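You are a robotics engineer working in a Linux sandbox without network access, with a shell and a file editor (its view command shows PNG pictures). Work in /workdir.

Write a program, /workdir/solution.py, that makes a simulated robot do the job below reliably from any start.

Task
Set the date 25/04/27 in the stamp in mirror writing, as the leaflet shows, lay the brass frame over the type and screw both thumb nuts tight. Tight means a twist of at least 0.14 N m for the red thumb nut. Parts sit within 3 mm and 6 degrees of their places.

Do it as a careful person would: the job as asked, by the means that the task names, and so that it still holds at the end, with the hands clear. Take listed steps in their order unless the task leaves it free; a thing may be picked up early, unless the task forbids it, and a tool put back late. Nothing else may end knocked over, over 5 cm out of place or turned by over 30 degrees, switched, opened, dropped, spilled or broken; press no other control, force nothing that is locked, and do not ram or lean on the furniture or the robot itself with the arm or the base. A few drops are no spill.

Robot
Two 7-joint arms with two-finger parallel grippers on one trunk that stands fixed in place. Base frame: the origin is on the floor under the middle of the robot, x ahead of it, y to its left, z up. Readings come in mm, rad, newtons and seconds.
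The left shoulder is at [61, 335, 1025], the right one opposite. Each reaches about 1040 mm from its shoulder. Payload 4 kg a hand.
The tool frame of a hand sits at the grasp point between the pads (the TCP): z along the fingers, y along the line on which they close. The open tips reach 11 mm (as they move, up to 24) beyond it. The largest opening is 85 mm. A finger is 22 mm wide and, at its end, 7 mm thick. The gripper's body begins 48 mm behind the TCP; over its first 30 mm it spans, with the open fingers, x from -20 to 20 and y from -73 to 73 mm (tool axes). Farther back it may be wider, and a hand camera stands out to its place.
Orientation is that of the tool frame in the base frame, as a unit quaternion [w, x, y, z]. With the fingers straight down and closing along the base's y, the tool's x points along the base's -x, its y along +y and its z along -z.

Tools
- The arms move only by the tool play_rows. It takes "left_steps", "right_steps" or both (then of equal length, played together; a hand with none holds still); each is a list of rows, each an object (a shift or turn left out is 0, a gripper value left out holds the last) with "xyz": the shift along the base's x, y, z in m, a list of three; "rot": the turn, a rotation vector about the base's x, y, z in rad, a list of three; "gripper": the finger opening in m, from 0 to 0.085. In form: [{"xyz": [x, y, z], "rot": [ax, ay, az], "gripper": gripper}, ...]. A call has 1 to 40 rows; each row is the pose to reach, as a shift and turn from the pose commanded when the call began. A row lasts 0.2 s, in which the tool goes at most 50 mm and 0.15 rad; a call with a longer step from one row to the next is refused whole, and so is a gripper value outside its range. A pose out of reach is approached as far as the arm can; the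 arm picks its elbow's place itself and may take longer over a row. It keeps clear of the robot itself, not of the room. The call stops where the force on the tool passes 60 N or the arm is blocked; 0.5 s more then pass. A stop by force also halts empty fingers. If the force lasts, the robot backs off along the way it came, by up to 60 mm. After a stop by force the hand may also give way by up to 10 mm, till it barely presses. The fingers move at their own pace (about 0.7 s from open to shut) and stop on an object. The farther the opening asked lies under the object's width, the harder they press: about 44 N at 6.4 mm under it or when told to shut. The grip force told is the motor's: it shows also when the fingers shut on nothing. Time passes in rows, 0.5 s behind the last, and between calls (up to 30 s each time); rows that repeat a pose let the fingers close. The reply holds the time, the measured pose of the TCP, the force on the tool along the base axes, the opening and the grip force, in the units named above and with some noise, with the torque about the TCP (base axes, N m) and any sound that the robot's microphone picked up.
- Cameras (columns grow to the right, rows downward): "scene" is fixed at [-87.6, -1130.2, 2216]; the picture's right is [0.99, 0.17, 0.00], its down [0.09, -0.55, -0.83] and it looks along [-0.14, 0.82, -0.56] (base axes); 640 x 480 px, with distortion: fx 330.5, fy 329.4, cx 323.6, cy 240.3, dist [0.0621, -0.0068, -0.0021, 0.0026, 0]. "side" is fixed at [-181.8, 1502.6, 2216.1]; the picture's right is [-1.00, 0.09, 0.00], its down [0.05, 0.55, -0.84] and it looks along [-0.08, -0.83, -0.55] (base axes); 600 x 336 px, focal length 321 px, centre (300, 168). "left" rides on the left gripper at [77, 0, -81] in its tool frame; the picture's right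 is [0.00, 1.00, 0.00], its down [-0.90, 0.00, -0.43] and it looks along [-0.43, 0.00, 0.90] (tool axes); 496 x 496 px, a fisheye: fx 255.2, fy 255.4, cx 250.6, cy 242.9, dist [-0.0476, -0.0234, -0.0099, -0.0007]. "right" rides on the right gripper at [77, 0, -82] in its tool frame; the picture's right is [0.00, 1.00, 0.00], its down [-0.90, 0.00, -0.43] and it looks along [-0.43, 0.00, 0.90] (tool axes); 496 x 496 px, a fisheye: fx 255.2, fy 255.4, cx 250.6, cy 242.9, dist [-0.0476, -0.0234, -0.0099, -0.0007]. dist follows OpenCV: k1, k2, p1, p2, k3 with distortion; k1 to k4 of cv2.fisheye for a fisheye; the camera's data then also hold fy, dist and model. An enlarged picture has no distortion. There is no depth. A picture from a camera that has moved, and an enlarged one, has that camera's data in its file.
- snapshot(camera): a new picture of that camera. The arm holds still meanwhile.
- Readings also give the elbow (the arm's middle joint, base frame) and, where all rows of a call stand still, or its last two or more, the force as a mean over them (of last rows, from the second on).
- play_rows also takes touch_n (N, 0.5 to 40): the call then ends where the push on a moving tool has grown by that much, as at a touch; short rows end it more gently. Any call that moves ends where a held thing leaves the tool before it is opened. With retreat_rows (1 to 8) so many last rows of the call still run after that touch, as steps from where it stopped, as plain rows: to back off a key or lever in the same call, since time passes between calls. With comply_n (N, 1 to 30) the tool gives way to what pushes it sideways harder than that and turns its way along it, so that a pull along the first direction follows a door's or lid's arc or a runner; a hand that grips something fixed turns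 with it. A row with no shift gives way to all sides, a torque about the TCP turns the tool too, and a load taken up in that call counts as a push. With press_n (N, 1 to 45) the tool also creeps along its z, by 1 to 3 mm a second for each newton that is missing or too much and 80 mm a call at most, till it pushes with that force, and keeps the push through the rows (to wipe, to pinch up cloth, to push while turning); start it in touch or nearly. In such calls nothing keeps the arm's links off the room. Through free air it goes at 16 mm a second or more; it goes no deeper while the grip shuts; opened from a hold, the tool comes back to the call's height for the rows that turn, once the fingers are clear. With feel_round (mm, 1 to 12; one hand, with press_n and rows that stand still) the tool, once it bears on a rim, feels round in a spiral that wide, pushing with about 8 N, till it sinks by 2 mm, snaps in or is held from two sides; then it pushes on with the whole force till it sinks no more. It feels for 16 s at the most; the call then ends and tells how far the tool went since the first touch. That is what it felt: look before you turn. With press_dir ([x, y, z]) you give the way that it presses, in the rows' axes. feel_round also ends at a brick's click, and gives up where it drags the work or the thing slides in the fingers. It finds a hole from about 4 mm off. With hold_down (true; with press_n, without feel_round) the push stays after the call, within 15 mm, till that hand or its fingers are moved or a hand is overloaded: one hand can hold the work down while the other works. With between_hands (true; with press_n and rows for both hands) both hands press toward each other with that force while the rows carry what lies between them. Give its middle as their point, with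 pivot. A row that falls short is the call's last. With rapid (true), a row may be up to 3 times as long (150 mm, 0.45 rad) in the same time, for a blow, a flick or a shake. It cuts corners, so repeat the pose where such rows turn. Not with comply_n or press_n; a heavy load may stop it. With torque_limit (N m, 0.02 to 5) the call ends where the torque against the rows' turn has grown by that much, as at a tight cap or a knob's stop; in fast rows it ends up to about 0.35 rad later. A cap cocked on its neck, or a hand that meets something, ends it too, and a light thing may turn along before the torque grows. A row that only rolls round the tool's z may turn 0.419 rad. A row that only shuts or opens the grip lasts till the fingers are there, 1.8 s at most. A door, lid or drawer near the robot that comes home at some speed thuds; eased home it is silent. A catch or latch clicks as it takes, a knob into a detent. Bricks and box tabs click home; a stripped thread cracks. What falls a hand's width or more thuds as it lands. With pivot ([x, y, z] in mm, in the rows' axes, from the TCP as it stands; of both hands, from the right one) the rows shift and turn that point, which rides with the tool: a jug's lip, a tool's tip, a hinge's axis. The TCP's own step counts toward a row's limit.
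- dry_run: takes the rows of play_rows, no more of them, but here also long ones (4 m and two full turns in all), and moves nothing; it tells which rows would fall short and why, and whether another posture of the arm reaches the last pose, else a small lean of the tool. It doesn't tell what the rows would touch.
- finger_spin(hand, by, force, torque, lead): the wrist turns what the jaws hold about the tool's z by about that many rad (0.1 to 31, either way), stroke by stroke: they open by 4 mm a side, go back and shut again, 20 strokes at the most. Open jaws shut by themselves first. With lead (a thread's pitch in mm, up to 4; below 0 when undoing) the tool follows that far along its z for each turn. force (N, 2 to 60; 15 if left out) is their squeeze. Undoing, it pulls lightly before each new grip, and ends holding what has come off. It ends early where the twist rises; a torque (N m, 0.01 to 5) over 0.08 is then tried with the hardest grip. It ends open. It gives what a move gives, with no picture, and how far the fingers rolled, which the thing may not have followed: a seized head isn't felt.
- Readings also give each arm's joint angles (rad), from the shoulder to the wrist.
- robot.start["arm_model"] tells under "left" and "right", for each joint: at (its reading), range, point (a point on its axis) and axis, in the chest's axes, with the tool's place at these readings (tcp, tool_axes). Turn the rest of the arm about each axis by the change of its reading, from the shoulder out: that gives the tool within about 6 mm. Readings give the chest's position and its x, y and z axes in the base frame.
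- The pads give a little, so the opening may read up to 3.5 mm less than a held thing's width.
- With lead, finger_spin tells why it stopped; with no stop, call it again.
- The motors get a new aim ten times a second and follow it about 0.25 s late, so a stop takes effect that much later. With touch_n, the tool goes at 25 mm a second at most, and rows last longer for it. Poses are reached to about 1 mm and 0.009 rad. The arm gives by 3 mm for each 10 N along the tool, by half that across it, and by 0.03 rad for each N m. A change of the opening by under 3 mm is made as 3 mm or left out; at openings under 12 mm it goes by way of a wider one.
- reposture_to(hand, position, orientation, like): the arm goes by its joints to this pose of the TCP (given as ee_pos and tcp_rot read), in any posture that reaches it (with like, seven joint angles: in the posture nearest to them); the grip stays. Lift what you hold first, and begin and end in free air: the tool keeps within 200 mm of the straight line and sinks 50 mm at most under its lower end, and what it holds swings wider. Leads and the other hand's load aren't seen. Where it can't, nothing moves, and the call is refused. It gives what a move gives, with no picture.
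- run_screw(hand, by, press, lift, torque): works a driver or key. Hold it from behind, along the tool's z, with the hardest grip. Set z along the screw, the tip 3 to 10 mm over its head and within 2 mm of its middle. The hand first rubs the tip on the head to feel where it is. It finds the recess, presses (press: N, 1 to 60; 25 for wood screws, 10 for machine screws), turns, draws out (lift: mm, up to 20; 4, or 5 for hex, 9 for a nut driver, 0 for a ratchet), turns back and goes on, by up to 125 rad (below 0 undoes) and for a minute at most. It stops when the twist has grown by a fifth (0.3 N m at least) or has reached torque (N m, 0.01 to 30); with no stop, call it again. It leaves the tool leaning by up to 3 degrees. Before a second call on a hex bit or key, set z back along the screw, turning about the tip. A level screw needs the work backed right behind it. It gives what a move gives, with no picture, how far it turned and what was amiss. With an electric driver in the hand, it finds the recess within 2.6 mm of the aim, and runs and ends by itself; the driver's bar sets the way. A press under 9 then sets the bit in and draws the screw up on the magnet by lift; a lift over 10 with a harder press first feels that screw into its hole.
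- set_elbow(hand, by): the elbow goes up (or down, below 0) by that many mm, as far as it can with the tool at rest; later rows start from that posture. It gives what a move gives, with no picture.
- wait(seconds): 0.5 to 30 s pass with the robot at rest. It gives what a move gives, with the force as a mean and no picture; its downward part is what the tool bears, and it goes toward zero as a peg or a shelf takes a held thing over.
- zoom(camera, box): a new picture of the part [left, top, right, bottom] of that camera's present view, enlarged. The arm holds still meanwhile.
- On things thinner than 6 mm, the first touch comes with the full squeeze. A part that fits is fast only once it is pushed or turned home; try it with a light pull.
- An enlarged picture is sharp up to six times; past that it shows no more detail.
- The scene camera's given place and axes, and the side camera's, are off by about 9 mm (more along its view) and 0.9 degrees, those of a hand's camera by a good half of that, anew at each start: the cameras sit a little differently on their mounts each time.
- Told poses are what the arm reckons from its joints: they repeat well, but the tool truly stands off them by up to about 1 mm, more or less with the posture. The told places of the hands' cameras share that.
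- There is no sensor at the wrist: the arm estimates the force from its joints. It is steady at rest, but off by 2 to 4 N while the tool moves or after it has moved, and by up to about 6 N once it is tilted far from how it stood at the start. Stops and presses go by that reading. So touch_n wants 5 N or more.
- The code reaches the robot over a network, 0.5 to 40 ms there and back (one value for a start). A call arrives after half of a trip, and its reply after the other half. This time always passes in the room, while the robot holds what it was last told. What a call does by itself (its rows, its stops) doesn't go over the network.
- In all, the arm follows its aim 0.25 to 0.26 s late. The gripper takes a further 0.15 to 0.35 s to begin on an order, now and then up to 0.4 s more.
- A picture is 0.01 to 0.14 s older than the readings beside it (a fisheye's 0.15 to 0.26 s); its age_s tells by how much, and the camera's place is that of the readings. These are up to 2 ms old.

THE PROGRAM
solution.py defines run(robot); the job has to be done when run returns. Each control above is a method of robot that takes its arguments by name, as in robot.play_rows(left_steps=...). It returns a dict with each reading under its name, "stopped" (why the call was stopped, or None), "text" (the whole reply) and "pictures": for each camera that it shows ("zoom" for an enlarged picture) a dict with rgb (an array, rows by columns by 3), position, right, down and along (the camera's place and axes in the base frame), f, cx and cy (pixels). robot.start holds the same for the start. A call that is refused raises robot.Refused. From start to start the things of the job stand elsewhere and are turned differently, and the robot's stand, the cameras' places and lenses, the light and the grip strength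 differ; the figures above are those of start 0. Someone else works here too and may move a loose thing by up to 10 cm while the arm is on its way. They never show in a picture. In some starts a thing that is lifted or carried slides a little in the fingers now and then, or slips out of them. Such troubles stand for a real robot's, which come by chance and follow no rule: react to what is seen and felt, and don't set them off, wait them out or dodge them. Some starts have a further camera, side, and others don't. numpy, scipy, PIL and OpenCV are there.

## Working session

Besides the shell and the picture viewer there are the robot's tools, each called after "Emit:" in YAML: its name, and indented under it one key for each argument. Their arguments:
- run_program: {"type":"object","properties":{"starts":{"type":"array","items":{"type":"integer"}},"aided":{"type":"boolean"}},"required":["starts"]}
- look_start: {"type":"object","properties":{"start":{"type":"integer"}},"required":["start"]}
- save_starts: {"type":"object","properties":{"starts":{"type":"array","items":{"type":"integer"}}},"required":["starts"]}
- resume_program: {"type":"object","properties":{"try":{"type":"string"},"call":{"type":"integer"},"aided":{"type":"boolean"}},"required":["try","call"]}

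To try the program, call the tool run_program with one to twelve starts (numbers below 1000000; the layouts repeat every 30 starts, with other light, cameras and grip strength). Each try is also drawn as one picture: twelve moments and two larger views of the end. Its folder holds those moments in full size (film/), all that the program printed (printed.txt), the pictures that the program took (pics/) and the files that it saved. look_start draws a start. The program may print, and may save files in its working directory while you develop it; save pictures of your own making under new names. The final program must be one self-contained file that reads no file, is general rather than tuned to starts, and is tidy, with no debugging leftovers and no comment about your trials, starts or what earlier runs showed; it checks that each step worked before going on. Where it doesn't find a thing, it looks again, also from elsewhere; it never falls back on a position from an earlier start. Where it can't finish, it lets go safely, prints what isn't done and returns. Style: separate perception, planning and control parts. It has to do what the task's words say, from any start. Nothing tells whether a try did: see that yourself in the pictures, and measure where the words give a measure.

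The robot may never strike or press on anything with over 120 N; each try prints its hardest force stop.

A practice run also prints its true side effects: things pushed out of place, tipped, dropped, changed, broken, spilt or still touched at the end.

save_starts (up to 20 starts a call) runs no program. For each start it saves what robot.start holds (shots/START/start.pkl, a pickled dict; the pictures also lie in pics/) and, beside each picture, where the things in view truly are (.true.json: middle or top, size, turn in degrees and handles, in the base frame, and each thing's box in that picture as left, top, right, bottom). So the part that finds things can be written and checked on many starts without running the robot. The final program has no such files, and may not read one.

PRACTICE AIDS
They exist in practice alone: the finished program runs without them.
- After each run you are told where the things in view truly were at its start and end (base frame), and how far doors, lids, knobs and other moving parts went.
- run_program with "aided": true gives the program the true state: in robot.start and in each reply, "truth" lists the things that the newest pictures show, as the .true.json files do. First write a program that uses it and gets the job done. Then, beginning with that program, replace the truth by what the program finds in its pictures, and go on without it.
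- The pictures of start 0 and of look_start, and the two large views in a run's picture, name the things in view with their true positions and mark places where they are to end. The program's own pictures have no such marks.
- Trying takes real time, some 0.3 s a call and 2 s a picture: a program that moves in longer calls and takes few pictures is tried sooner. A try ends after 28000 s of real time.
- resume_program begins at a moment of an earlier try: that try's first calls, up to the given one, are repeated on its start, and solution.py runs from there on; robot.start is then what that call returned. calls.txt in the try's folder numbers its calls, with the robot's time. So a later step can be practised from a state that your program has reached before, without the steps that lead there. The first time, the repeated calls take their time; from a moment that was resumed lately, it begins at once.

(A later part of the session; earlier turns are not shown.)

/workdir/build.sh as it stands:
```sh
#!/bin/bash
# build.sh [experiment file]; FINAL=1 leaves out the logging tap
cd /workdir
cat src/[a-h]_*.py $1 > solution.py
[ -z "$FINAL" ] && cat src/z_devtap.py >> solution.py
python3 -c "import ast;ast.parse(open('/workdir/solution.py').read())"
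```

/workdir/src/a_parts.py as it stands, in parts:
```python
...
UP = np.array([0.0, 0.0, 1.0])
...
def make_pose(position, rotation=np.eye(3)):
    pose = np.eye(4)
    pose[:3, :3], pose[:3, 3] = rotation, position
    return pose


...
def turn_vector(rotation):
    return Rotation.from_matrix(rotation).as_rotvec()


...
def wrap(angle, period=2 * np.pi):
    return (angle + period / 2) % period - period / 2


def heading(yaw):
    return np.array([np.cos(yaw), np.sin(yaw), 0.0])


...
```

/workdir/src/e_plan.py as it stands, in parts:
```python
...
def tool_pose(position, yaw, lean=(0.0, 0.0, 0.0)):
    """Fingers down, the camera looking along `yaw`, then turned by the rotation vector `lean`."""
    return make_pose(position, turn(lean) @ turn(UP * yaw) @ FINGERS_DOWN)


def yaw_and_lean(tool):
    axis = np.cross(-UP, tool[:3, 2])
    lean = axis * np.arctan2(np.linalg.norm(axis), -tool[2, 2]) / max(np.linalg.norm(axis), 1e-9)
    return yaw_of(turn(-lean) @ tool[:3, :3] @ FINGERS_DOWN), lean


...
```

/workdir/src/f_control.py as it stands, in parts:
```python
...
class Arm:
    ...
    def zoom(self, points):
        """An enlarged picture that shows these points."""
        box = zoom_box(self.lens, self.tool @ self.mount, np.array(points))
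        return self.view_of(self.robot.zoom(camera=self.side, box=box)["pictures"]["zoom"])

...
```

```bash
cd /workdir && cut -c1-220 runs/007_start11/printed.txt | grep -v "^yaw\|556\|brass"; ls runs/007_start11/pics
```

```text
  #1 t=211.5 play_rows {'left_steps': 3, 'press_n': 6} p=[477.9, 528.9, 793.4] F=[-2.9, -1.8, 5.1] T=[-0.06, 0.08, 0.1] w=20.8 g=22.8 j=[-0.29, 0.7, 0.23, 1.78, -0.23, 0.7, -1.22] 
  #2 t=215.0 play_rows {'left_steps': 6} p=[478.1, 529.7, 791.0] F=[-1.3, -1.7, 1.5] T=[0.17, 0.03, -0.05] w=20.5 g=23.0 j=[0.09, 0.85, 0.88, 1.8, -0.83, 0.91, -1.65] 
  #3 t=217.2 play_rows {'left_steps': 5, 'press_n': 6} p=[478.1, 529.5, 790.8] F=[-2.8, -2.1, 4.3] T=[0.32, -0.02, -0.04] w=20.5 g=23.0 j=[-0.04, 0.77, 0.64, 1.79, -0.62, 0.8, -0.87] 
  #4 t=220.3 play_rows {'left_steps': 6} p=[477.8, 529.7, 788.7] F=[-2.7, -0.3, 0.4] T=[0.14, -0.33, -0.01] w=19.5 g=23.1 j=[0.25, 1.08, 1.27, 1.81, -1.13, 1.2, -1.44] 
  #5 t=222.5 play_rows {'left_steps': 5, 'press_n': 6} p=[478.0, 529.7, 788.4] F=[-2.2, -1.6, 7.9] T=[0.17, 0.07, -0.03] w=19.5 g=23.1 j=[0.19, 0.96, 1.08, 1.8, -0.99, 1.04, -0.57] 
  #6 zoom {'camera': 'left', 'box': [199, 227, 308, 334]}
    date stamp holder [416.0, 594.0, 745.0] -46.0
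    red thumb nut [478.0, 529.0, 772.0] -7.0
  #7 t=226.1 play_rows {'left_steps': 6} p=[478.2, 529.1, 785.5] F=[-2.5, 0.6, 0.4] T=[-0.02, -0.28, -0.06] w=20.5 g=22.6 j=[0.27, 1.12, 1.31, 1.81, -1.17, 1.24, -1.41] 
  #8 t=228.3 play_rows {'left_steps': 5, 'press_n': 6} p=[478.0, 528.8, 785.2] F=[-1.7, 0.1, 5.8] T=[-0.07, 0.08, -0.01] w=20.5 g=22.9 j=[0.22, 1.0, 1.14, 1.81, -1.05, 1.08, -0.53] 
  #9 t=232.3 play_rows {'left_steps': 6} p=[478.1, 529.6, 784.8] F=[-1.9, -0.7, 5.7] T=[-0.06, 0.14, 0.02] w=20.8 g=22.6 j=[0.28, 1.16, 1.36, 1.82, -1.2, 1.28, -1.39] 
  #10 t=234.4 play_rows {'left_steps': 5, 'press_n': 6} p=[478.1, 529.5, 784.6] F=[-3.7, -2.3, 8.0] T=[0.13, -0.21, -0.05] w=20.8 g=23.3 j=[0.24, 1.04, 1.2, 1.81, -1.09, 1.13, -0.51] 
  #11 t=237.9 play_rows {'left_steps': 6} p=[478.6, 529.6, 784.7] F=[-0.1, -1.3, 6.8] T=[0.3, 0.01, 0.03] w=20.8 g=22.8 j=[0.28, 1.15, 1.36, 1.82, -1.21, 1.28, -1.38] 
  #12 t=240.1 play_rows {'left_steps': 5, 'press_n': 6} p=[478.3, 529.1, 784.5] F=[-2.6, -2.1, 8.9] T=[0.17, -0.17, -0.04] w=20.8 g=23.0 j=[0.24, 1.04, 1.2, 1.81, -1.09, 1.13, -0.51] 
  #13 zoom {'camera': 'left', 'box': [199, 227, 308, 334]}
    date stamp holder [417.0, 594.0, 745.0] -46.0
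    red thumb nut [478.0, 530.0, 772.0] -171.0
  #14 t=243.9 play_rows {'left_steps': 6} p=[478.8, 529.7, 784.9] F=[-0.6, 1.0, 6.6] T=[-0.05, -0.02, -0.01] w=19.5 g=22.3 j=[0.28, 1.15, 1.35, 1.81, -1.2, 1.28, -1.4] 
  #15 t=246.0 play_rows {'left_steps': 5, 'press_n': 6} p=[478.4, 529.3, 784.7] F=[-1.4, -2.8, 7.6] T=[0.23, 0.22, 0.05] w=19.5 g=23.0 j=[0.23, 1.03, 1.19, 1.81, -1.08, 1.13, -0.51] 
  #16 t=249.4 play_rows {'left_steps': 6} p=[478.7, 530.1, 785.0] F=[-1.7, 0.0, 5.4] T=[0.04, -0.1, 0.15] w=20.1 g=22.9 j=[0.28, 1.14, 1.35, 1.82, -1.2, 1.27, -1.39] 
  #17 t=251.6 play_rows {'left_steps': 5, 'press_n': 6} p=[478.1, 529.9, 784.9] F=[-0.3, 0.4, 7.6] T=[0.08, 0.1, 0.01] w=19.5 g=22.7 j=[0.23, 1.03, 1.18, 1.81, -1.08, 1.12, -0.51] 
  #18 t=255.1 play_rows {'left_steps': 6} p=[478.6, 530.1, 785.0] F=[-2.2, -0.9, 4.9] T=[0.13, -0.23, -0.03] w=20.5 g=23.5 j=[0.28, 1.14, 1.34, 1.82, -1.2, 1.26, -1.4] 
  #19 t=257.3 play_rows {'left_steps': 5, 'press_n': 6} p=[478.3, 529.7, 784.8] F=[-0.5, -0.8, 6.6] T=[0.25, 0.16, 0.03] w=20.5 g=22.8 j=[0.23, 1.03, 1.18, 1.81, -1.08, 1.11, -0.52] 
  #20 zoom {'camera': 'left', 'box': [199, 227, 308, 334]}
    date stamp holder [417.0, 594.0, 745.0] -46.0
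    red thumb nut [479.0, 530.0, 771.0] 28.0
  #21 t=260.8 play_rows {'left_steps': 6} p=[479.4, 530.2, 784.9] F=[-0.6, -0.8, 4.6] T=[0.22, -0.05, -0.08] w=20.8 g=22.7 j=[0.27, 1.14, 1.34, 1.81, -1.19, 1.27, -1.4] 
  #22 t=262.9 play_rows {'left_steps': 5, 'press_n': 6} p=[478.5, 529.3, 784.6] F=[-2.5, -1.1, 5.2] T=[0.12, 0.0, 0.12] w=20.8 g=22.5 j=[0.23, 1.02, 1.18, 1.81, -1.07, 1.11, -0.52] 
  #23 t=266.7 play_rows {'left_steps': 6} p=[479.0, 530.1, 784.9] F=[-0.9, -0.5, 7.0] T=[0.17, 0.05, 0.02] w=20.5 g=22.7 j=[0.27, 1.14, 1.34, 1.81, -1.19, 1.26, -1.41] 
  #24 t=268.8 play_rows {'left_steps': 5, 'press_n': 6} p=[478.5, 529.6, 784.7] F=[-2.1, -2.0, 5.7] T=[0.14, -0.02, 0.07] w=20.5 g=22.8 j=[0.23, 1.02, 1.17, 1.81, -1.07, 1.1, -0.53] 
  #25 t=272.3 play_rows {'left_steps': 6} p=[478.5, 530.4, 784.9] F=[-0.6, -1.6, 6.2] T=[0.32, -0.04, 0.05] w=19.5 g=22.9 j=[0.27, 1.13, 1.33, 1.82, -1.18, 1.25, -1.4] 
  #26 t=274.4 play_rows {'left_steps': 5, 'press_n': 6} p=[478.6, 530.3, 784.6] F=[-2.0, 0.4, 7.5] T=[0.03, 0.0, 0.14] w=19.5 g=22.8 j=[0.22, 1.02, 1.16, 1.81, -1.06, 1.1, -0.53] 
  #27 zoom {'camera': 'left', 'box': [199, 227, 308, 334]}
    date stamp holder [417.0, 594.0, 745.0] -46.0
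    red thumb nut [479.0, 530.0, 771.0] -138.0
  #28 t=278.0 play_rows {'left_steps': 6} p=[479.2, 530.4, 785.0] F=[0.7, -1.0, 6.4] T=[0.28, -0.05, -0.09] w=20.1 g=22.9 j=[0.27, 1.12, 1.32, 1.81, -1.18, 1.24, -1.41] 
  #29 t=280.2 play_rows {'left_steps': 5, 'press_n': 6} p=[478.4, 529.8, 784.5] F=[-1.1, -0.6, 6.0] T=[0.09, -0.12, 0.08] w=19.5 g=23.3 j=[0.22, 1.01, 1.15, 1.81, -1.05, 1.09, -0.54] 
  #30 t=284.1 play_rows {'left_steps': 6} p=[479.0, 530.2, 784.7] F=[-1.1, -1.0, 7.4] T=[0.11, -0.06, 0.11] w=20.5 g=20.7 j=[0.28, 1.16, 1.36, 1.81, -1.21, 1.29, -1.39] 
  #31 t=286.3 play_rows {'left_steps': 5, 'press_n': 6} p=[478.6, 529.5, 784.4] F=[-3.0, -1.0, 5.1] T=[0.12, -0.13, 0.05] w=20.5 g=20.8 j=[0.24, 1.05, 1.21, 1.81, -1.09, 1.14, -0.51] 
  #32 t=290.1 play_rows {'left_steps': 6} p=[478.5, 530.4, 784.8] F=[1.1, -0.1, 7.0] T=[0.21, 0.12, -0.1] w=20.8 g=22.5 j=[0.28, 1.16, 1.36, 1.81, -1.2, 1.28, -1.39] 
  #33 t=292.3 play_rows {'left_steps': 5, 'press_n': 6} p=[478.3, 530.0, 784.6] F=[-0.7, 0.2, 4.6] T=[0.19, 0.02, 0.06] w=20.8 g=23.3 j=[0.24, 1.04, 1.2, 1.81, -1.09, 1.13, -0.51] 
  #34 zoom {'camera': 'left', 'box': [199, 227, 308, 334]}
    date stamp holder [416.0, 594.0, 745.0] -46.0
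    red thumb nut [478.0, 530.0, 770.0] 65.0
202_zoom.json
202_zoom.png
209_zoom.json
209_zoom.png
217_zoom.json
217_zoom.png
226_zoom.json
226_zoom.png
234_zoom.json
234_zoom.png
242_zoom.json
242_zoom.png
```

```bash
cd /workdir && tail -3 runs/007_start11/calls.txt; cat > exp2.py <<'EOF'
def run(robot):
    r=robot.start
    def tool(r):
        w,x,y,z=r['left_tcp_rot'];return make_pose(r['left_ee_pos'],Rotation.from_quat([x,y,z,w]).as_matrix())
    def truth(r):
        print('   ',[(t['name'],t['centre'],t['yaw']) for t in r.get('truth',[]) if t['name'] in('date stamp holder','red thumb nut') and t['centre'][2]>740])
    A=0.48
    def rot(a,z=0,g=None):
        d={'rot':[0,0,a],'xyz':[0,0,z/1000]}
        if g is not None:d['gripper']=g/1000
        return d
    box=[199,227,308,334]
    r=robot.play_rows(left_steps=[rot(0,g=27),rot(0,5)])
    mid=np.radians(-45.8)
    for k in range(26):
        b=wrap(mid+A-yaw_and_lean(tool(r))[0])
        r=robot.play_rows(left_steps=[rot(0,g=27),rot(b/3),rot(2*b/3),rot(b),rot(b),rot(b,g=0)])
        r=robot.play_rows(left_steps=[rot(-2*A*i/8,-0.15*i/8) for i in (1,2,3,4,5,6,7,8)],torque_limit=[.06,.1,.14][k%3])
        print('yaw',np.degrees(yaw_and_lean(tool(r))[0]))
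        if k%2==1 or k>14:
            truth(robot.zoom(camera='left',box=box))
EOF
./build.sh exp2.py
```

```text
203 290.1 s play_rows
204 292.3 s play_rows
205 292.3 s zoom
```

Emit:
resume_program:
  try: "007_start11"
  call: 205
  aided: true

```text
start 11: the program ran to its end; ended at 410 s after 71 calls; force stops 0; side effects: stamp nut1 is still touched; picture: runs/008_start11/film.png
truly, at the start (base frame, mm): date stamp holder middle [416.0, 593.0, 745.0], turned -46.0 degrees; zero type middle [211.0, 655.0, 744.0], turned -44.0 degrees; two type middle [265.0, 601.0, 744.0], turned -44.0 degrees; two type middle [293.0, 575.0, 744.0], turned -44.0 degrees; four type middle [347.0, 521.0, 744.0], turned -44.0 degrees; five type middle [172.0, 615.0, 744.0], turned -44.0 degrees; seven type middle [199.0, 588.0, 744.0], turned -44.0 degrees; slash type middle [253.0, 535.0, 744.0], turned -44.0 degrees; slash type middle [280.0, 508.0, 744.0], turned -44.0 degrees; brass clamp frame middle [479.0, 391.0, 732.0], turned -42.0 degrees; red thumb nut middle [525.0, 590.0, 726.0], turned 131.0 degrees; red thumb nut middle [556.0, 448.0, 726.0], turned 80.0 degrees; frame rest middle [479.0, 391.0, 725.0], turned -42.0 degrees; three type middle [320.0, 548.0, 744.0], turned -44.0 degrees; eight type middle [226.0, 561.0, 744.0], turned -44.0 degrees; type rack middle [259.0, 568.0, 726.0], turned -44.0 degrees
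truly, at the end (base frame, mm): date stamp holder middle [417.0, 592.0, 745.0], turned -47.0 degrees; zero type middle [423.0, 585.0, 760.0], turned -47.0 degrees; two type middle [461.0, 546.0, 760.0], turned -46.0 degrees; two type middle [387.0, 624.0, 760.0], turned -47.0 degrees; four type middle [411.0, 598.0, 760.0], turned -47.0 degrees; five type middle [448.0, 559.0, 760.0], turned -47.0 degrees; seven type middle [374.0, 638.0, 760.0], turned -47.0 degrees; slash type middle [436.0, 572.0, 760.0], turned -47.0 degrees; slash type middle [399.0, 611.0, 760.0], turned -47.0 degrees; brass clamp frame middle [417.0, 592.0, 758.0], turned -47.0 degrees; red thumb nut middle [478.0, 527.0, 769.0], turned 85.0 degrees; red thumb nut middle [556.0, 448.0, 726.0], turned 80.0 degrees; frame rest middle [479.0, 391.0, 725.0], turned -42.0 degrees; three type middle [320.0, 548.0, 744.0], turned -44.0 degrees; type rack middle [259.0, 568.0, 726.0], turned -44.0 degrees; date stamp leaflet middle [529.0, 784.0, 853.0], turned -45.0 degrees
der', [417.0, 592.0, 745.0], -47.0), ('red thumb nut', [478.0, 527.0, 769.0], -137.0)]
  #60 t=394.2 play_rows {'left_steps': 6} p=[478.4, 526.5, 787.1] F=[-0.6, -1.0, 1.7] T=[0.24, 0.08, -0.07] w=20.1 g=22.9 j=[0.32, 1.22, 1.46, 1.83, -1.26, 1.36, -1.37] 
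  #61 t=395.4 play_rows {'left_steps': 8, 'torque_limit': 0.1} p=[478.3, 526.4, 787.0] F=[-1.5, 0.1, 0.2] T=[-0.13, -0.09, 0.02] w=20.1 g=22.6 j=[0.31, 1.21, 1.44, 1.83, -1.25, 1.35, -1.14] stopped in row 3 (left hand): the torque grew by the amount asked; the commanded pose is now the measured one
yaw -31.434504880428523
  #62 zoom {'camera': 'left', 'box': [199, 227, 308, 334]}
    [('date stamp holder', [417.0, 592.0, 745.0], -47.0), ('red thumb nut', [478.0, 527.0, 769.0], -150.0)]
  #63 t=398.2 play_rows {'left_steps': 6} p=[478.3, 526.5, 787.1] F=[-0.2, -0.2, 0.8] T=[0.05, 0.16, 0.05] w=20.8 g=22.8 j=[0.32, 1.23, 1.46, 1.82, -1.26, 1.38, -1.36] 
  #64 t=400.5 play_rows {'left_steps': 8, 'torque_limit': 0.14} p=[478.2, 526.6, 786.9] F=[-1.8, -1.8, 1.8] T=[0.09, -0.1, 0.06] w=20.8 g=22.9 j=[0.3, 1.14, 1.36, 1.83, -1.2, 1.26, -0.42] 
yaw -73.32718493995063
  #65 zoom {'camera': 'left', 'box': [199, 227, 308, 334]}
    [('date stamp holder', [418.0, 592.0, 745.0], -47.0), ('red thumb nut', [479.0, 527.0, 769.0], 155.0)]
  #66 t=403.4 play_rows {'left_steps': 6} p=[478.5, 526.3, 787.1] F=[-0.2, -0.2, 1.4] T=[0.05, 0.04, 0.08] w=20.8 g=23.2 j=[0.32, 1.25, 1.49, 1.83, -1.28, 1.4, -1.36] 
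  #67 t=405.9 play_rows {'left_steps': 8, 'torque_limit': 0.06} p=[477.9, 526.2, 786.9] F=[-1.5, -1.5, 1.0] T=[0.1, -0.06, -0.01] w=20.8 g=22.9 j=[0.3, 1.17, 1.39, 1.84, -1.23, 1.3, -0.41] 
yaw -73.16684227113389
  #68 zoom {'camera': 'left', 'box': [199, 227, 308, 334]}
    [('date stamp holder', [417.0, 592.0, 745.0], -47.0), ('red thumb nut', [478.0, 527.0, 769.0], 99.0)]
  #69 t=409.2 play_rows {'left_steps': 6} p=[478.5, 526.7, 786.6] F=[-2.3, -1.5, 2.4] T=[0.15, -0.27, -0.06] w=20.1 g=23.1 j=[0.32, 1.27, 1.51, 1.82, -1.29, 1.43, -1.35] 
  #70 t=410.3 play_rows {'left_steps': 8, 'torque_limit': 0.1} p=[478.4, 526.7, 786.7] F=[-1.3, -1.7, 0.6] T=[0.27, -0.01, -0.01] w=19.5 g=23.0 j=[0.32, 1.25, 1.48, 1.82, -1.27, 1.4, -1.15] stopped in row 3 (left hand): the torque grew by the amount asked; the commanded pose is now the measured one
yaw -30.12846788723393
  #71 zoom {'camera': 'left', 'box': [199, 227, 308, 334]}
    [('date stamp holder', [417.0, 592.0, 745.0], -47.0), ('red thumb nut', [478.0, 527.0, 769.0], 85.0)]
```

```bash
cd /workdir; cut -c1-250 runs/008_start11/printed.txt | grep -v "zoom\|left_steps': 6}"
```

```text
  #1 t=294.2 play_rows {'left_steps': 2} p=[478.4, 529.2, 787.3] F=[-0.9, 0.4, 0.1] T=[-0.1, -0.02, -0.02] w=26.7 g=0.0 j=[0.24, 1.03, 1.2, 1.81, -1.09, 1.13, -0.5] 
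  #3 t=297.9 play_rows {'left_steps': 8, 'torque_limit': 0.06} p=[477.9, 529.2, 787.2] F=[-0.2, -2.1, 0.2] T=[0.31, 0.06, 0.08] w=20.8 g=23.0 j=[0.27, 1.13, 1.33, 1.82, -1.18, 1.25, -1.22] stopped in row 3 (left hand): the torque grew by the amount a
yaw -28.37836030533336
  #5 t=303.0 play_rows {'left_steps': 8, 'torque_limit': 0.1} p=[477.6, 528.8, 787.1] F=[-1.6, -1.3, 2.4] T=[-0.03, -0.17, -0.02] w=20.1 g=23.1 j=[0.25, 1.05, 1.23, 1.81, -1.1, 1.16, -0.49] 
yaw -73.00656596869845
    [('date stamp holder', [416.0, 593.0, 745.0], -46.0), ('red thumb nut', [478.0, 529.0, 770.0], -2.0)]
  #8 t=308.0 play_rows {'left_steps': 8, 'torque_limit': 0.14} p=[478.5, 529.3, 787.0] F=[-2.3, -1.6, 2.0] T=[0.09, 0.08, -0.08] w=19.5 g=22.9 j=[0.26, 1.08, 1.26, 1.81, -1.13, 1.18, -0.47] 
yaw -73.32718493995063
  #10 t=312.4 play_rows {'left_steps': 8, 'torque_limit': 0.06} p=[478.1, 529.3, 786.6] F=[-0.8, -0.4, 1.4] T=[0.11, -0.07, 0.02] w=20.5 g=23.0 j=[0.29, 1.16, 1.38, 1.82, -1.21, 1.29, -1.12] stopped in row 3 (left hand): the torque grew by the amount
yaw -33.46432045558941
    [('date stamp holder', [417.0, 593.0, 745.0], -46.0), ('red thumb nut', [478.0, 529.0, 770.0], -68.0)]
  #13 t=317.1 play_rows {'left_steps': 8, 'torque_limit': 0.1} p=[478.1, 528.8, 786.6] F=[-0.3, -1.1, 0.2] T=[0.2, 0.12, 0.03] w=20.8 g=22.5 j=[0.26, 1.08, 1.27, 1.82, -1.14, 1.19, -0.47] 
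yaw -73.00656596869845
  #15 t=322.0 play_rows {'left_steps': 8, 'torque_limit': 0.14} p=[477.7, 528.7, 785.6] F=[-1.9, -0.8, 0.6] T=[0.08, 0.0, 0.12] w=20.5 g=22.6 j=[0.29, 1.15, 1.36, 1.82, -1.2, 1.27, -0.86] stopped in row 5 (left hand): the torque grew by the amount as
yaw -48.565277670137164
    [('date stamp holder', [417.0, 593.0, 745.0], -46.0), ('red thumb nut', [478.0, 529.0, 770.0], -153.0)]
  #18 t=326.0 play_rows {'left_steps': 8, 'torque_limit': 0.06} p=[477.7, 528.1, 785.5] F=[-1.1, -2.8, 1.1] T=[0.27, 0.11, 0.03] w=20.8 g=23.2 j=[0.3, 1.18, 1.39, 1.82, -1.22, 1.3, -1.13] stopped in row 3 (left hand): the torque grew by the amount as
yaw -32.30027061622332
  #20 t=329.7 play_rows {'left_steps': 8, 'torque_limit': 0.1} p=[478.1, 528.0, 785.9] F=[-1.0, -1.5, 2.0] T=[0.22, 0.05, -0.04] w=20.5 g=22.8 j=[0.3, 1.18, 1.39, 1.82, -1.22, 1.3, -1.31] stopped in row 2 (left hand): the torque grew by the amount as
yaw -22.26022216174753
    [('date stamp holder', [416.0, 593.0, 745.0], -47.0), ('red thumb nut', [477.0, 529.0, 770.0], -172.0)]
  #23 t=334.1 play_rows {'left_steps': 8, 'torque_limit': 0.14} p=[478.3, 527.7, 786.0] F=[-2.6, -0.8, -0.1] T=[0.05, -0.23, -0.01] w=19.5 g=22.7 j=[0.29, 1.15, 1.36, 1.82, -1.2, 1.27, -1.04] stopped in row 4 (left hand): the torque grew by the amoun
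yaw -38.28274758079993
  #25 t=338.0 play_rows {'left_steps': 8, 'torque_limit': 0.06} p=[478.1, 528.3, 786.3] F=[-1.9, 0.2, 1.4] T=[0.01, -0.15, -0.05] w=20.8 g=22.2 j=[0.3, 1.16, 1.38, 1.82, -1.21, 1.29, -1.29] stopped in row 3 (left hand): the torque grew by the amount 
yaw -23.90129453369229
    [('date stamp holder', [416.0, 593.0, 745.0], -47.0), ('red thumb nut', [477.0, 529.0, 770.0], 161.0)]
  #28 t=342.0 play_rows {'left_steps': 8, 'torque_limit': 0.1} p=[478.2, 527.4, 786.5] F=[-2.3, -0.4, 1.0] T=[0.21, -0.24, -0.07] w=20.8 g=22.7 j=[0.29, 1.15, 1.36, 1.82, -1.2, 1.27, -1.19] stopped in row 4 (left hand): the torque grew by the amount 
yaw -30.2689500441106
  #30 t=347.3 play_rows {'left_steps': 8, 'torque_limit': 0.14} p=[477.9, 527.5, 786.6] F=[-2.2, -2.0, 1.2] T=[0.07, -0.23, -0.07] w=20.5 g=22.6 j=[0.27, 1.08, 1.27, 1.83, -1.14, 1.18, -0.47] 
yaw -73.00656596869845
    [('date stamp holder', [417.0, 593.0, 745.0], -46.0), ('red thumb nut', [478.0, 529.0, 770.0], 94.0)]
  #33 t=352.8 play_rows {'left_steps': 8, 'torque_limit': 0.06} p=[477.9, 527.1, 786.3] F=[-1.6, -1.2, 0.6] T=[0.18, 0.0, 0.01] w=19.2 g=22.7 j=[0.29, 1.13, 1.34, 1.83, -1.19, 1.25, -0.84] stopped in row 6 (left hand): the torque grew by the amount a
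yaw -50.158357994366085
  #35 t=356.7 play_rows {'left_steps': 8, 'torque_limit': 0.1} p=[477.8, 527.1, 786.6] F=[-1.2, -0.9, 1.1] T=[0.06, -0.09, 0.06] w=20.8 g=23.0 j=[0.3, 1.16, 1.38, 1.83, -1.21, 1.28, -1.18] stopped in row 3 (left hand): the torque grew by the amount a
yaw -30.2689500441106
    [('date stamp holder', [416.0, 593.0, 745.0], -47.0), ('red thumb nut', [477.0, 528.0, 769.0], 50.0)]
  #38 t=360.4 play_rows {'left_steps': 8, 'torque_limit': 0.14} p=[477.8, 527.0, 786.7] F=[-1.1, -1.3, 0.4] T=[0.24, 0.07, -0.03] w=19.2 g=22.7 j=[0.3, 1.17, 1.39, 1.83, -1.22, 1.29, -1.31] stopped in row 2 (left hand): the torque grew by the amount 
yaw -22.372658595054315
  #40 t=364.1 play_rows {'left_steps': 8, 'torque_limit': 0.06} p=[478.1, 526.8, 787.1] F=[-1.1, 0.6, 0.1] T=[-0.23, -0.07, -0.01] w=19.5 g=22.2 j=[0.3, 1.16, 1.38, 1.83, -1.21, 1.28, -1.24] stopped in row 3 (left hand): the torque grew by the amount
yaw -26.599168650706538
    [('date stamp holder', [416.0, 592.0, 745.0], -47.0), ('red thumb nut', [477.0, 527.0, 769.0], 39.0)]
  #43 t=368.9 play_rows {'left_steps': 8, 'torque_limit': 0.1} p=[478.5, 526.9, 786.9] F=[-2.2, -0.8, 0.4] T=[0.06, -0.1, 0.01] w=20.5 g=22.8 j=[0.28, 1.09, 1.28, 1.83, -1.15, 1.19, -0.46] 
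yaw -73.00656596869845
    [('date stamp holder', [417.0, 593.0, 745.0], -46.0), ('red thumb nut', [478.0, 528.0, 769.0], -16.0)]
  #46 t=374.3 play_rows {'left_steps': 8, 'torque_limit': 0.14} p=[478.1, 527.2, 786.7] F=[-3.5, -1.6, 0.9] T=[0.15, -0.32, 0.06] w=20.8 g=22.7 j=[0.28, 1.1, 1.3, 1.83, -1.17, 1.21, -0.44] 
yaw -73.57939929302218
    [('date stamp holder', [417.0, 592.0, 745.0], -47.0), ('red thumb nut', [478.0, 528.0, 769.0], -71.0)]
  #49 t=378.6 play_rows {'left_steps': 8, 'torque_limit': 0.06} p=[478.4, 527.1, 787.0] F=[-0.2, 0.0, 0.9] T=[0.15, 0.09, 0.0] w=20.8 g=22.9 j=[0.31, 1.2, 1.43, 1.83, -1.24, 1.34, -1.3] stopped in row 2 (left hand): the torque grew by the amount aske
yaw -22.26022216174753
    [('date stamp holder', [417.0, 592.0, 745.0], -47.0), ('red thumb nut', [478.0, 527.0, 769.0], -75.0)]
  #52 t=382.4 play_rows {'left_steps': 8, 'torque_limit': 0.1} p=[478.4, 527.1, 787.2] F=[-1.7, 0.0, 1.5] T=[0.04, -0.12, 0.1] w=20.5 g=22.7 j=[0.31, 1.2, 1.43, 1.83, -1.24, 1.34, -1.3] stopped in row 2 (left hand): the torque grew by the amount aske
yaw -22.26022216174753
    [('date stamp holder', [417.0, 592.0, 745.0], -47.0), ('red thumb nut', [478.0, 527.0, 769.0], -80.0)]
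  #55 t=387.6 play_rows {'left_steps': 8, 'torque_limit': 0.14} p=[477.8, 526.8, 787.2] F=[-3.1, -0.2, -0.6] T=[0.03, -0.1, -0.01] w=20.1 g=23.1 j=[0.29, 1.13, 1.34, 1.83, -1.19, 1.25, -0.43] 
yaw -73.32718493995061
    [('date stamp holder', [417.0, 592.0, 745.0], -47.0), ('red thumb nut', [478.0, 527.0, 769.0], -135.0)]
  #58 t=391.5 play_rows {'left_steps': 8, 'torque_limit': 0.06} p=[478.3, 526.9, 787.1] F=[-1.5, -1.0, 2.2] T=[0.16, 0.0, -0.01] w=19.5 g=22.6 j=[0.31, 1.22, 1.45, 1.83, -1.25, 1.36, -1.29] stopped in row 2 (left hand): the torque grew by the amount 
yaw -22.597400419995303
    [('date stamp holder', [417.0, 592.0, 745.0], -47.0), ('red thumb nut', [478.0, 527.0, 769.0], -137.0)]
  #61 t=395.4 play_rows {'left_steps': 8, 'torque_limit': 0.1} p=[478.3, 526.4, 787.0] F=[-1.5, 0.1, 0.2] T=[-0.13, -0.09, 0.02] w=20.1 g=22.6 j=[0.31, 1.21, 1.44, 1.83, -1.25, 1.35, -1.14] stopped in row 3 (left hand): the torque grew by the amount 
yaw -31.434504880428523
    [('date stamp holder', [417.0, 592.0, 745.0], -47.0), ('red thumb nut', [478.0, 527.0, 769.0], -150.0)]
  #64 t=400.5 play_rows {'left_steps': 8, 'torque_limit': 0.14} p=[478.2, 526.6, 786.9] F=[-1.8, -1.8, 1.8] T=[0.09, -0.1, 0.06] w=20.8 g=22.9 j=[0.3, 1.14, 1.36, 1.83, -1.2, 1.26, -0.42] 
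yaw -73.32718493995063
    [('date stamp holder', [418.0, 592.0, 745.0], -47.0), ('red thumb nut', [479.0, 527.0, 769.0], 155.0)]
  #67 t=405.9 play_rows {'left_steps': 8, 'torque_limit': 0.06} p=[477.9, 526.2, 786.9] F=[-1.5, -1.5, 1.0] T=[0.1, -0.06, -0.01] w=20.8 g=22.9 j=[0.3, 1.17, 1.39, 1.84, -1.23, 1.3, -0.41] 
yaw -73.16684227113389
    [('date stamp holder', [417.0, 592.0, 745.0], -47.0), ('red thumb nut', [478.0, 527.0, 769.0], 99.0)]
  #70 t=410.3 play_rows {'left_steps': 8, 'torque_limit': 0.1} p=[478.4, 526.7, 786.7] F=[-1.3, -1.7, 0.6] T=[0.27, -0.01, -0.01] w=19.5 g=23.0 j=[0.32, 1.25, 1.48, 1.82, -1.27, 1.4, -1.15] stopped in row 3 (left hand): the torque grew by the amount 
yaw -30.12846788723393
    [('date stamp holder', [417.0, 592.0, 745.0], -47.0), ('red thumb nut', [478.0, 527.0, 769.0], 85.0)]
```

```bash
cd /workdir && cat > exp2.py <<'EOF'
def run(robot):
    r=robot.start
    def tool(r):
        w,x,y,z=r['left_tcp_rot'];return make_pose(r['left_ee_pos'],Rotation.from_quat([x,y,z,w]).as_matrix())
    def truth(r):
        t=[(t['name'],t['centre'],t['yaw']) for t in r.get('truth',[]) if t['name'] in('date stamp holder','red thumb nut') and t['centre'][2]>740]
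        print('   ',t);return t
    A=0.62
    box=[199,227,308,334]
    mid=np.radians(-45.8);axis=np.array([478.3,530.0,0]);z=790.5
    def P(a,z): return tool_pose(axis+UP*z+4*heading(mid+a),mid+a)
    aim=[tool(r)]
    def play(poses,g={},**o):
        s=aim[0]
        rows=[{"xyz": ((p[:3, 3] - s[:3, 3]) / 1000).tolist(),"rot": turn_vector(p[:3, :3] @ s[:3, :3].T).tolist()} for p in poses]
        for k,v in g.items(): rows[k]['gripper']=v/1000
        r=robot.play_rows(left_steps=rows,**o)
        aim[0]=tool(r) if r['stopped'] else poses[-1]
        return r
    aim[0][2,3]-=1.5
    r=play([aim[0],P(-.45,z)],{0:27})
    stops=0
    for k in range(24):
        a=wrap(yaw_and_lean(aim[0])[0]-mid)
        r=play([aim[0]]+[P(a+(A-a)*i/9,z) for i in range(1,10)]+[P(A,z)]*2,{0:27,-1:0})
        r=play([P(A-2*A*i/10,z) for i in range(1,11)],torque_limit=.28)
        print('yaw',np.degrees(yaw_and_lean(tool(r))[0]))
        if k>10 or r['stopped']:
            t=truth(robot.zoom(camera='left',box=box))
            if abs(t[0][2]+46)>4: break
        stops=stops+1 if r['stopped'] else 0
        if stops==2:break
EOF
./build.sh exp2.py
```

```text
(no output)
```

Emit:
resume_program:
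  try: "007_start11"
  call: 205
  aided: true

```text
start 11: the program ran to its end; ended at 459 s after 62 calls; force stops 0; side effects: stamp nut1 is still touched; picture: runs/009_start11/film.png
truly, at the start (base frame, mm): date stamp holder middle [416.0, 593.0, 745.0], turned -46.0 degrees; zero type middle [211.0, 655.0, 744.0], turned -44.0 degrees; two type middle [265.0, 601.0, 744.0], turned -44.0 degrees; two type middle [293.0, 575.0, 744.0], turned -44.0 degrees; four type middle [347.0, 521.0, 744.0], turned -44.0 degrees; five type middle [172.0, 615.0, 744.0], turned -44.0 degrees; seven type middle [199.0, 588.0, 744.0], turned -44.0 degrees; slash type middle [253.0, 535.0, 744.0], turned -44.0 degrees; slash type middle [280.0, 508.0, 744.0], turned -44.0 degrees; brass clamp frame middle [479.0, 391.0, 732.0], turned -42.0 degrees; red thumb nut middle [525.0, 590.0, 726.0], turned 131.0 degrees; red thumb nut middle [556.0, 448.0, 726.0], turned 80.0 degrees; frame rest middle [479.0, 391.0, 725.0], turned -42.0 degrees; three type middle [320.0, 548.0, 744.0], turned -44.0 degrees; eight type middle [226.0, 561.0, 744.0], turned -44.0 degrees; type rack middle [259.0, 568.0, 726.0], turned -44.0 degrees
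truly, at the end (base frame, mm): date stamp holder middle [442.0, 611.0, 745.0], turned -66.0 degrees; zero type middle [446.0, 603.0, 760.0], turned -66.0 degrees; two type middle [468.0, 553.0, 760.0], turned -65.0 degrees; two type middle [423.0, 652.0, 760.0], turned -66.0 degrees; four type middle [438.0, 619.0, 760.0], turned -66.0 degrees; five type middle [461.0, 570.0, 760.0], turned -66.0 degrees; seven type middle [416.0, 668.0, 760.0], turned -66.0 degrees; slash type middle [453.0, 587.0, 760.0], turned -65.0 degrees; slash type middle [431.0, 635.0, 760.0], turned -66.0 degrees; brass clamp frame middle [443.0, 611.0, 761.0], turned -66.0 degrees; red thumb nut middle [479.0, 530.0, 766.0], turned -109.0 degrees; red thumb nut middle [556.0, 448.0, 726.0], turned 80.0 degrees; frame rest middle [479.0, 391.0, 725.0], turned -42.0 degrees; three type middle [320.0, 548.0, 744.0], turned -44.0 degrees; type rack middle [259.0, 568.0, 726.0], turned -44.0 degrees; date stamp leaflet middle [529.0, 784.0, 853.0], turned -45.0 degrees
 [417.0, 593.0, 745.0], -46.0), ('red thumb nut', [479.0, 529.0, 767.0], 93.0)]
  #51 t=436.5 play_rows {'left_steps': 12} p=[482.7, 529.2, 789.7] F=[-1.7, -2.1, 1.4] T=[0.22, -0.18, 0.02] w=20.5 g=23.6 j=[0.29, 1.18, 1.4, 1.8, -1.22, 1.33, -1.52] 
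  #52 t=439.0 play_rows {'left_steps': 10, 'torque_limit': 0.28} p=[479.1, 526.0, 789.6] F=[-1.7, 0.5, 0.7] T=[0.14, 0.01, -0.09] w=19.5 g=22.9 j=[0.25, 1.06, 1.24, 1.81, -1.1, 1.18, -0.35] 
yaw -81.7248128317118
  #53 zoom {'camera': 'left', 'box': [199, 227, 308, 334]}
    [('date stamp holder', [417.0, 593.0, 745.0], -46.0), ('red thumb nut', [479.0, 529.0, 766.0], 30.0)]
  #54 t=443.0 play_rows {'left_steps': 12} p=[482.2, 528.5, 790.1] F=[-1.1, 0.6, -0.1] T=[-0.11, -0.09, -0.08] w=20.8 g=22.9 j=[0.29, 1.18, 1.4, 1.8, -1.22, 1.33, -1.52] 
  #55 t=446.0 play_rows {'left_steps': 10, 'torque_limit': 0.28} p=[479.1, 525.6, 789.6] F=[-0.5, -2.3, 1.7] T=[0.15, -0.08, 0.06] w=20.8 g=23.2 j=[0.26, 1.06, 1.25, 1.81, -1.11, 1.18, -0.34] 
yaw -81.88652427741025
  #56 zoom {'camera': 'left', 'box': [199, 227, 308, 334]}
    [('date stamp holder', [417.0, 594.0, 745.0], -46.0), ('red thumb nut', [479.0, 529.0, 766.0], -41.0)]
  #57 t=450.1 play_rows {'left_steps': 12} p=[482.7, 528.6, 789.7] F=[-1.2, -0.6, 0.7] T=[0.17, -0.08, -0.1] w=20.5 g=23.1 j=[0.29, 1.18, 1.4, 1.8, -1.22, 1.33, -1.52] 
  #58 t=452.6 play_rows {'left_steps': 10, 'torque_limit': 0.28} p=[481.1, 526.9, 789.5] F=[-1.0, -0.9, 1.2] T=[0.2, 0.06, -0.12] w=19.5 g=22.7 j=[0.27, 1.11, 1.32, 1.8, -1.16, 1.25, -0.86] stopped in row 6 (left hand): the torque grew by the amount asked; the commanded pose is now the measured one
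yaw -50.05455758476108
  #59 zoom {'camera': 'left', 'box': [199, 227, 308, 334]}
    [('date stamp holder', [417.0, 594.0, 745.0], -46.0), ('red thumb nut', [479.0, 529.0, 766.0], -73.0)]
  #60 t=456.6 play_rows {'left_steps': 12} p=[482.7, 528.9, 791.1] F=[-1.6, -1.4, 1.9] T=[0.27, -0.09, -0.07] w=20.1 g=22.5 j=[0.29, 1.18, 1.41, 1.8, -1.22, 1.34, -1.53] 
  #61 t=458.6 play_rows {'left_steps': 10, 'torque_limit': 0.28} p=[481.7, 526.9, 790.8] F=[-1.6, 0.1, 0.8] T=[0.07, -0.21, 0.0] w=19.2 g=22.4 j=[0.28, 1.12, 1.33, 1.81, -1.16, 1.25, -1.01] stopped in row 6 (left hand): the torque grew by the amount asked; the commanded pose is now the measured one
yaw -41.943421122163976
  #62 zoom {'camera': 'left', 'box': [199, 227, 308, 334]}
    [('date stamp holder', [442.0, 611.0, 745.0], -66.0), ('red thumb nut', [479.0, 530.0, 766.0], -109.0)]
```

```bash
cd /workdir; cut -c1-250 runs/009_start11/printed.txt | grep -v "zoom\|left_steps': 12}"
```

```text
  #1 t=293.9 play_rows {'left_steps': 2} p=[479.3, 525.4, 789.7] F=[-1.5, -0.9, 0.1] T=[0.04, 0.04, 0.03] w=26.7 g=0.0 j=[0.25, 1.03, 1.21, 1.81, -1.08, 1.14, -0.53] 
  #3 t=299.9 play_rows {'left_steps': 10, 'torque_limit': 0.28} p=[479.1, 526.3, 789.3] F=[-1.1, 0.7, 1.8] T=[0.14, 0.1, -0.02] w=20.5 g=23.0 j=[0.23, 1.02, 1.18, 1.81, -1.06, 1.12, -0.38] 
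yaw -81.72481283171179
  #5 t=306.4 play_rows {'left_steps': 10, 'torque_limit': 0.28} p=[478.7, 525.7, 789.6] F=[-1.8, 0.1, 0.2] T=[0.0, 0.21, 0.01] w=20.8 g=23.1 j=[0.23, 1.01, 1.18, 1.81, -1.06, 1.12, -0.38] 
yaw -81.81145217792675
  #7 t=313.4 play_rows {'left_steps': 10, 'torque_limit': 0.28} p=[479.4, 525.4, 789.2] F=[-1.6, -0.6, 0.3] T=[0.27, 0.04, 0.12] w=19.2 g=22.9 j=[0.24, 1.01, 1.18, 1.81, -1.06, 1.12, -0.37] 
yaw -81.81145217792674
  #9 t=320.6 play_rows {'left_steps': 10, 'torque_limit': 0.28} p=[479.3, 525.4, 790.7] F=[2.6, -1.4, 3.4] T=[0.22, 0.19, -0.02] w=20.8 g=23.0 j=[0.24, 1.01, 1.18, 1.81, -1.06, 1.12, -0.37] 
yaw -81.88652427741025
  #11 t=327.1 play_rows {'left_steps': 10, 'torque_limit': 0.28} p=[479.2, 525.9, 789.8] F=[-0.7, 0.2, 0.2] T=[0.0, 0.15, -0.05] w=19.5 g=22.6 j=[0.23, 1.02, 1.18, 1.81, -1.06, 1.12, -0.37] 
yaw -81.88652427741023
  #13 t=334.8 play_rows {'left_steps': 10, 'torque_limit': 0.28} p=[479.2, 525.8, 789.3] F=[-0.4, -2.0, 1.2] T=[0.23, 0.17, 0.14] w=20.8 g=22.6 j=[0.24, 1.02, 1.2, 1.81, -1.08, 1.13, -0.36] 
yaw -81.81145217792675
  #15 t=341.5 play_rows {'left_steps': 10, 'torque_limit': 0.28} p=[478.8, 525.6, 789.8] F=[-2.1, -0.6, 1.1] T=[0.04, -0.07, -0.01] w=20.5 g=22.9 j=[0.24, 1.03, 1.2, 1.81, -1.08, 1.14, -0.36] 
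yaw -81.9730664179579
  #17 t=348.1 play_rows {'left_steps': 10, 'torque_limit': 0.28} p=[478.8, 526.0, 790.0] F=[-1.8, 0.6, 0.7] T=[0.03, -0.12, -0.01] w=20.5 g=22.8 j=[0.24, 1.03, 1.2, 1.81, -1.08, 1.14, -0.36] 
yaw -81.72481283171179
  #19 t=354.6 play_rows {'left_steps': 10, 'torque_limit': 0.28} p=[479.1, 525.7, 789.9] F=[-0.6, -1.5, 0.1] T=[0.33, 0.04, -0.06] w=20.8 g=23.5 j=[0.24, 1.03, 1.2, 1.81, -1.08, 1.14, -0.36] 
yaw -81.81145217792674
  #21 t=361.9 play_rows {'left_steps': 10, 'torque_limit': 0.28} p=[479.0, 526.0, 789.3] F=[-1.9, -0.7, 0.6] T=[0.12, -0.06, -0.08] w=19.5 g=23.1 j=[0.24, 1.03, 1.2, 1.81, -1.08, 1.14, -0.36] 
yaw -81.81145217792674
  #23 t=368.6 play_rows {'left_steps': 10, 'torque_limit': 0.28} p=[478.8, 526.1, 790.0] F=[-3.2, -1.6, 2.4] T=[0.22, -0.23, 0.09] w=20.8 g=23.3 j=[0.24, 1.03, 1.21, 1.81, -1.09, 1.15, -0.35] 
yaw -81.9730664179579
  #25 t=375.0 play_rows {'left_steps': 10, 'torque_limit': 0.28} p=[479.1, 525.4, 790.1] F=[-1.5, 0.4, 1.9] T=[0.02, -0.16, 0.0] w=19.5 g=22.8 j=[0.25, 1.04, 1.22, 1.81, -1.09, 1.15, -0.35] 
yaw -81.81145217792674
    [('date stamp holder', [417.0, 593.0, 745.0], -46.0), ('red thumb nut', [479.0, 529.0, 768.0], -61.0)]
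  #28 t=382.2 play_rows {'left_steps': 10, 'torque_limit': 0.28} p=[479.0, 526.0, 789.1] F=[-2.0, -0.9, 2.4] T=[0.14, -0.1, 0.06] w=20.8 g=22.7 j=[0.25, 1.03, 1.21, 1.81, -1.09, 1.14, -0.35] 
yaw -81.72481283171179
    [('date stamp holder', [417.0, 594.0, 746.0], -46.0), ('red thumb nut', [479.0, 529.0, 768.0], -132.0)]
  #31 t=389.5 play_rows {'left_steps': 10, 'torque_limit': 0.28} p=[479.2, 526.1, 790.2] F=[-2.0, -1.0, 3.9] T=[0.17, -0.08, -0.03] w=20.5 g=22.7 j=[0.25, 1.04, 1.22, 1.81, -1.09, 1.15, -0.35] 
yaw -81.88652427741025
    [('date stamp holder', [417.0, 594.0, 745.0], -46.0), ('red thumb nut', [479.0, 529.0, 768.0], 157.0)]
  #34 t=396.5 play_rows {'left_steps': 10, 'torque_limit': 0.28} p=[478.8, 526.0, 789.6] F=[-2.0, 0.1, 1.7] T=[0.08, -0.13, -0.04] w=20.5 g=23.0 j=[0.25, 1.04, 1.23, 1.81, -1.1, 1.17, -0.35] 
yaw -81.5631343964292
    [('date stamp holder', [417.0, 593.0, 745.0], -46.0), ('red thumb nut', [479.0, 529.0, 768.0], 86.0)]
  #37 t=403.1 play_rows {'left_steps': 10, 'torque_limit': 0.28} p=[479.1, 525.9, 789.6] F=[-1.6, -2.2, 1.1] T=[0.24, 0.02, 0.06] w=20.8 g=22.8 j=[0.25, 1.04, 1.22, 1.81, -1.09, 1.16, -0.35] 
yaw -81.5631343964292
    [('date stamp holder', [417.0, 594.0, 745.0], -46.0), ('red thumb nut', [478.0, 529.0, 767.0], 15.0)]
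  #40 t=409.7 play_rows {'left_steps': 10, 'torque_limit': 0.28} p=[479.1, 525.8, 789.3] F=[-2.2, -0.5, 2.7] T=[0.12, -0.14, 0.08] w=19.5 g=23.4 j=[0.25, 1.05, 1.23, 1.81, -1.1, 1.16, -0.35] 
yaw -81.9730664179579
    [('date stamp holder', [417.0, 593.0, 745.0], -46.0), ('red thumb nut', [479.0, 529.0, 767.0], -57.0)]
  #43 t=417.0 play_rows {'left_steps': 10, 'torque_limit': 0.28} p=[479.3, 526.2, 789.2] F=[-2.0, 0.5, 2.0] T=[0.06, -0.13, -0.03] w=20.8 g=23.1 j=[0.25, 1.05, 1.23, 1.81, -1.1, 1.17, -0.35] 
yaw -81.72481283171179
    [('date stamp holder', [417.0, 593.0, 745.0], -46.0), ('red thumb nut', [479.0, 529.0, 767.0], -128.0)]
  #46 t=424.8 play_rows {'left_steps': 10, 'torque_limit': 0.28} p=[479.3, 525.7, 790.1] F=[0.1, -2.8, 3.9] T=[0.38, 0.01, 0.11] w=19.5 g=22.6 j=[0.25, 1.04, 1.23, 1.81, -1.1, 1.16, -0.34] 
yaw -81.81145217792674
    [('date stamp holder', [417.0, 593.0, 745.0], -46.0), ('red thumb nut', [479.0, 529.0, 767.0], 164.0)]
  #49 t=432.5 play_rows {'left_steps': 10, 'torque_limit': 0.28} p=[479.0, 525.9, 789.2] F=[-1.4, -0.8, 1.0] T=[0.13, 0.03, 0.07] w=20.8 g=22.5 j=[0.25, 1.04, 1.23, 1.81, -1.1, 1.16, -0.34] 
yaw -81.9730664179579
    [('date stamp holder', [417.0, 593.0, 745.0], -46.0), ('red thumb nut', [479.0, 529.0, 767.0], 93.0)]
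  #52 t=439.0 play_rows {'left_steps': 10, 'torque_limit': 0.28} p=[479.1, 526.0, 789.6] F=[-1.7, 0.5, 0.7] T=[0.14, 0.01, -0.09] w=19.5 g=22.9 j=[0.25, 1.06, 1.24, 1.81, -1.1, 1.18, -0.35] 
yaw -81.7248128317118
    [('date stamp holder', [417.0, 593.0, 745.0], -46.0), ('red thumb nut', [479.0, 529.0, 766.0], 30.0)]
  #55 t=446.0 play_rows {'left_steps': 10, 'torque_limit': 0.28} p=[479.1, 525.6, 789.6] F=[-0.5, -2.3, 1.7] T=[0.15, -0.08, 0.06] w=20.8 g=23.2 j=[0.26, 1.06, 1.25, 1.81, -1.11, 1.18, -0.34] 
yaw -81.88652427741025
    [('date stamp holder', [417.0, 594.0, 745.0], -46.0), ('red thumb nut', [479.0, 529.0, 766.0], -41.0)]
  #58 t=452.6 play_rows {'left_steps': 10, 'torque_limit': 0.28} p=[481.1, 526.9, 789.5] F=[-1.0, -0.9, 1.2] T=[0.2, 0.06, -0.12] w=19.5 g=22.7 j=[0.27, 1.11, 1.32, 1.8, -1.16, 1.25, -0.86] stopped in row 6 (left hand): the torque grew by the amount 
yaw -50.05455758476108
    [('date stamp holder', [417.0, 594.0, 745.0], -46.0), ('red thumb nut', [479.0, 529.0, 766.0], -73.0)]
  #61 t=458.6 play_rows {'left_steps': 10, 'torque_limit': 0.28} p=[481.7, 526.9, 790.8] F=[-1.6, 0.1, 0.8] T=[0.07, -0.21, 0.0] w=19.2 g=22.4 j=[0.28, 1.12, 1.33, 1.81, -1.16, 1.25, -1.01] stopped in row 6 (left hand): the torque grew by the amount 
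yaw -41.943421122163976
    [('date stamp holder', [442.0, 611.0, 745.0], -66.0), ('red thumb nut', [479.0, 530.0, 766.0], -109.0)]
```

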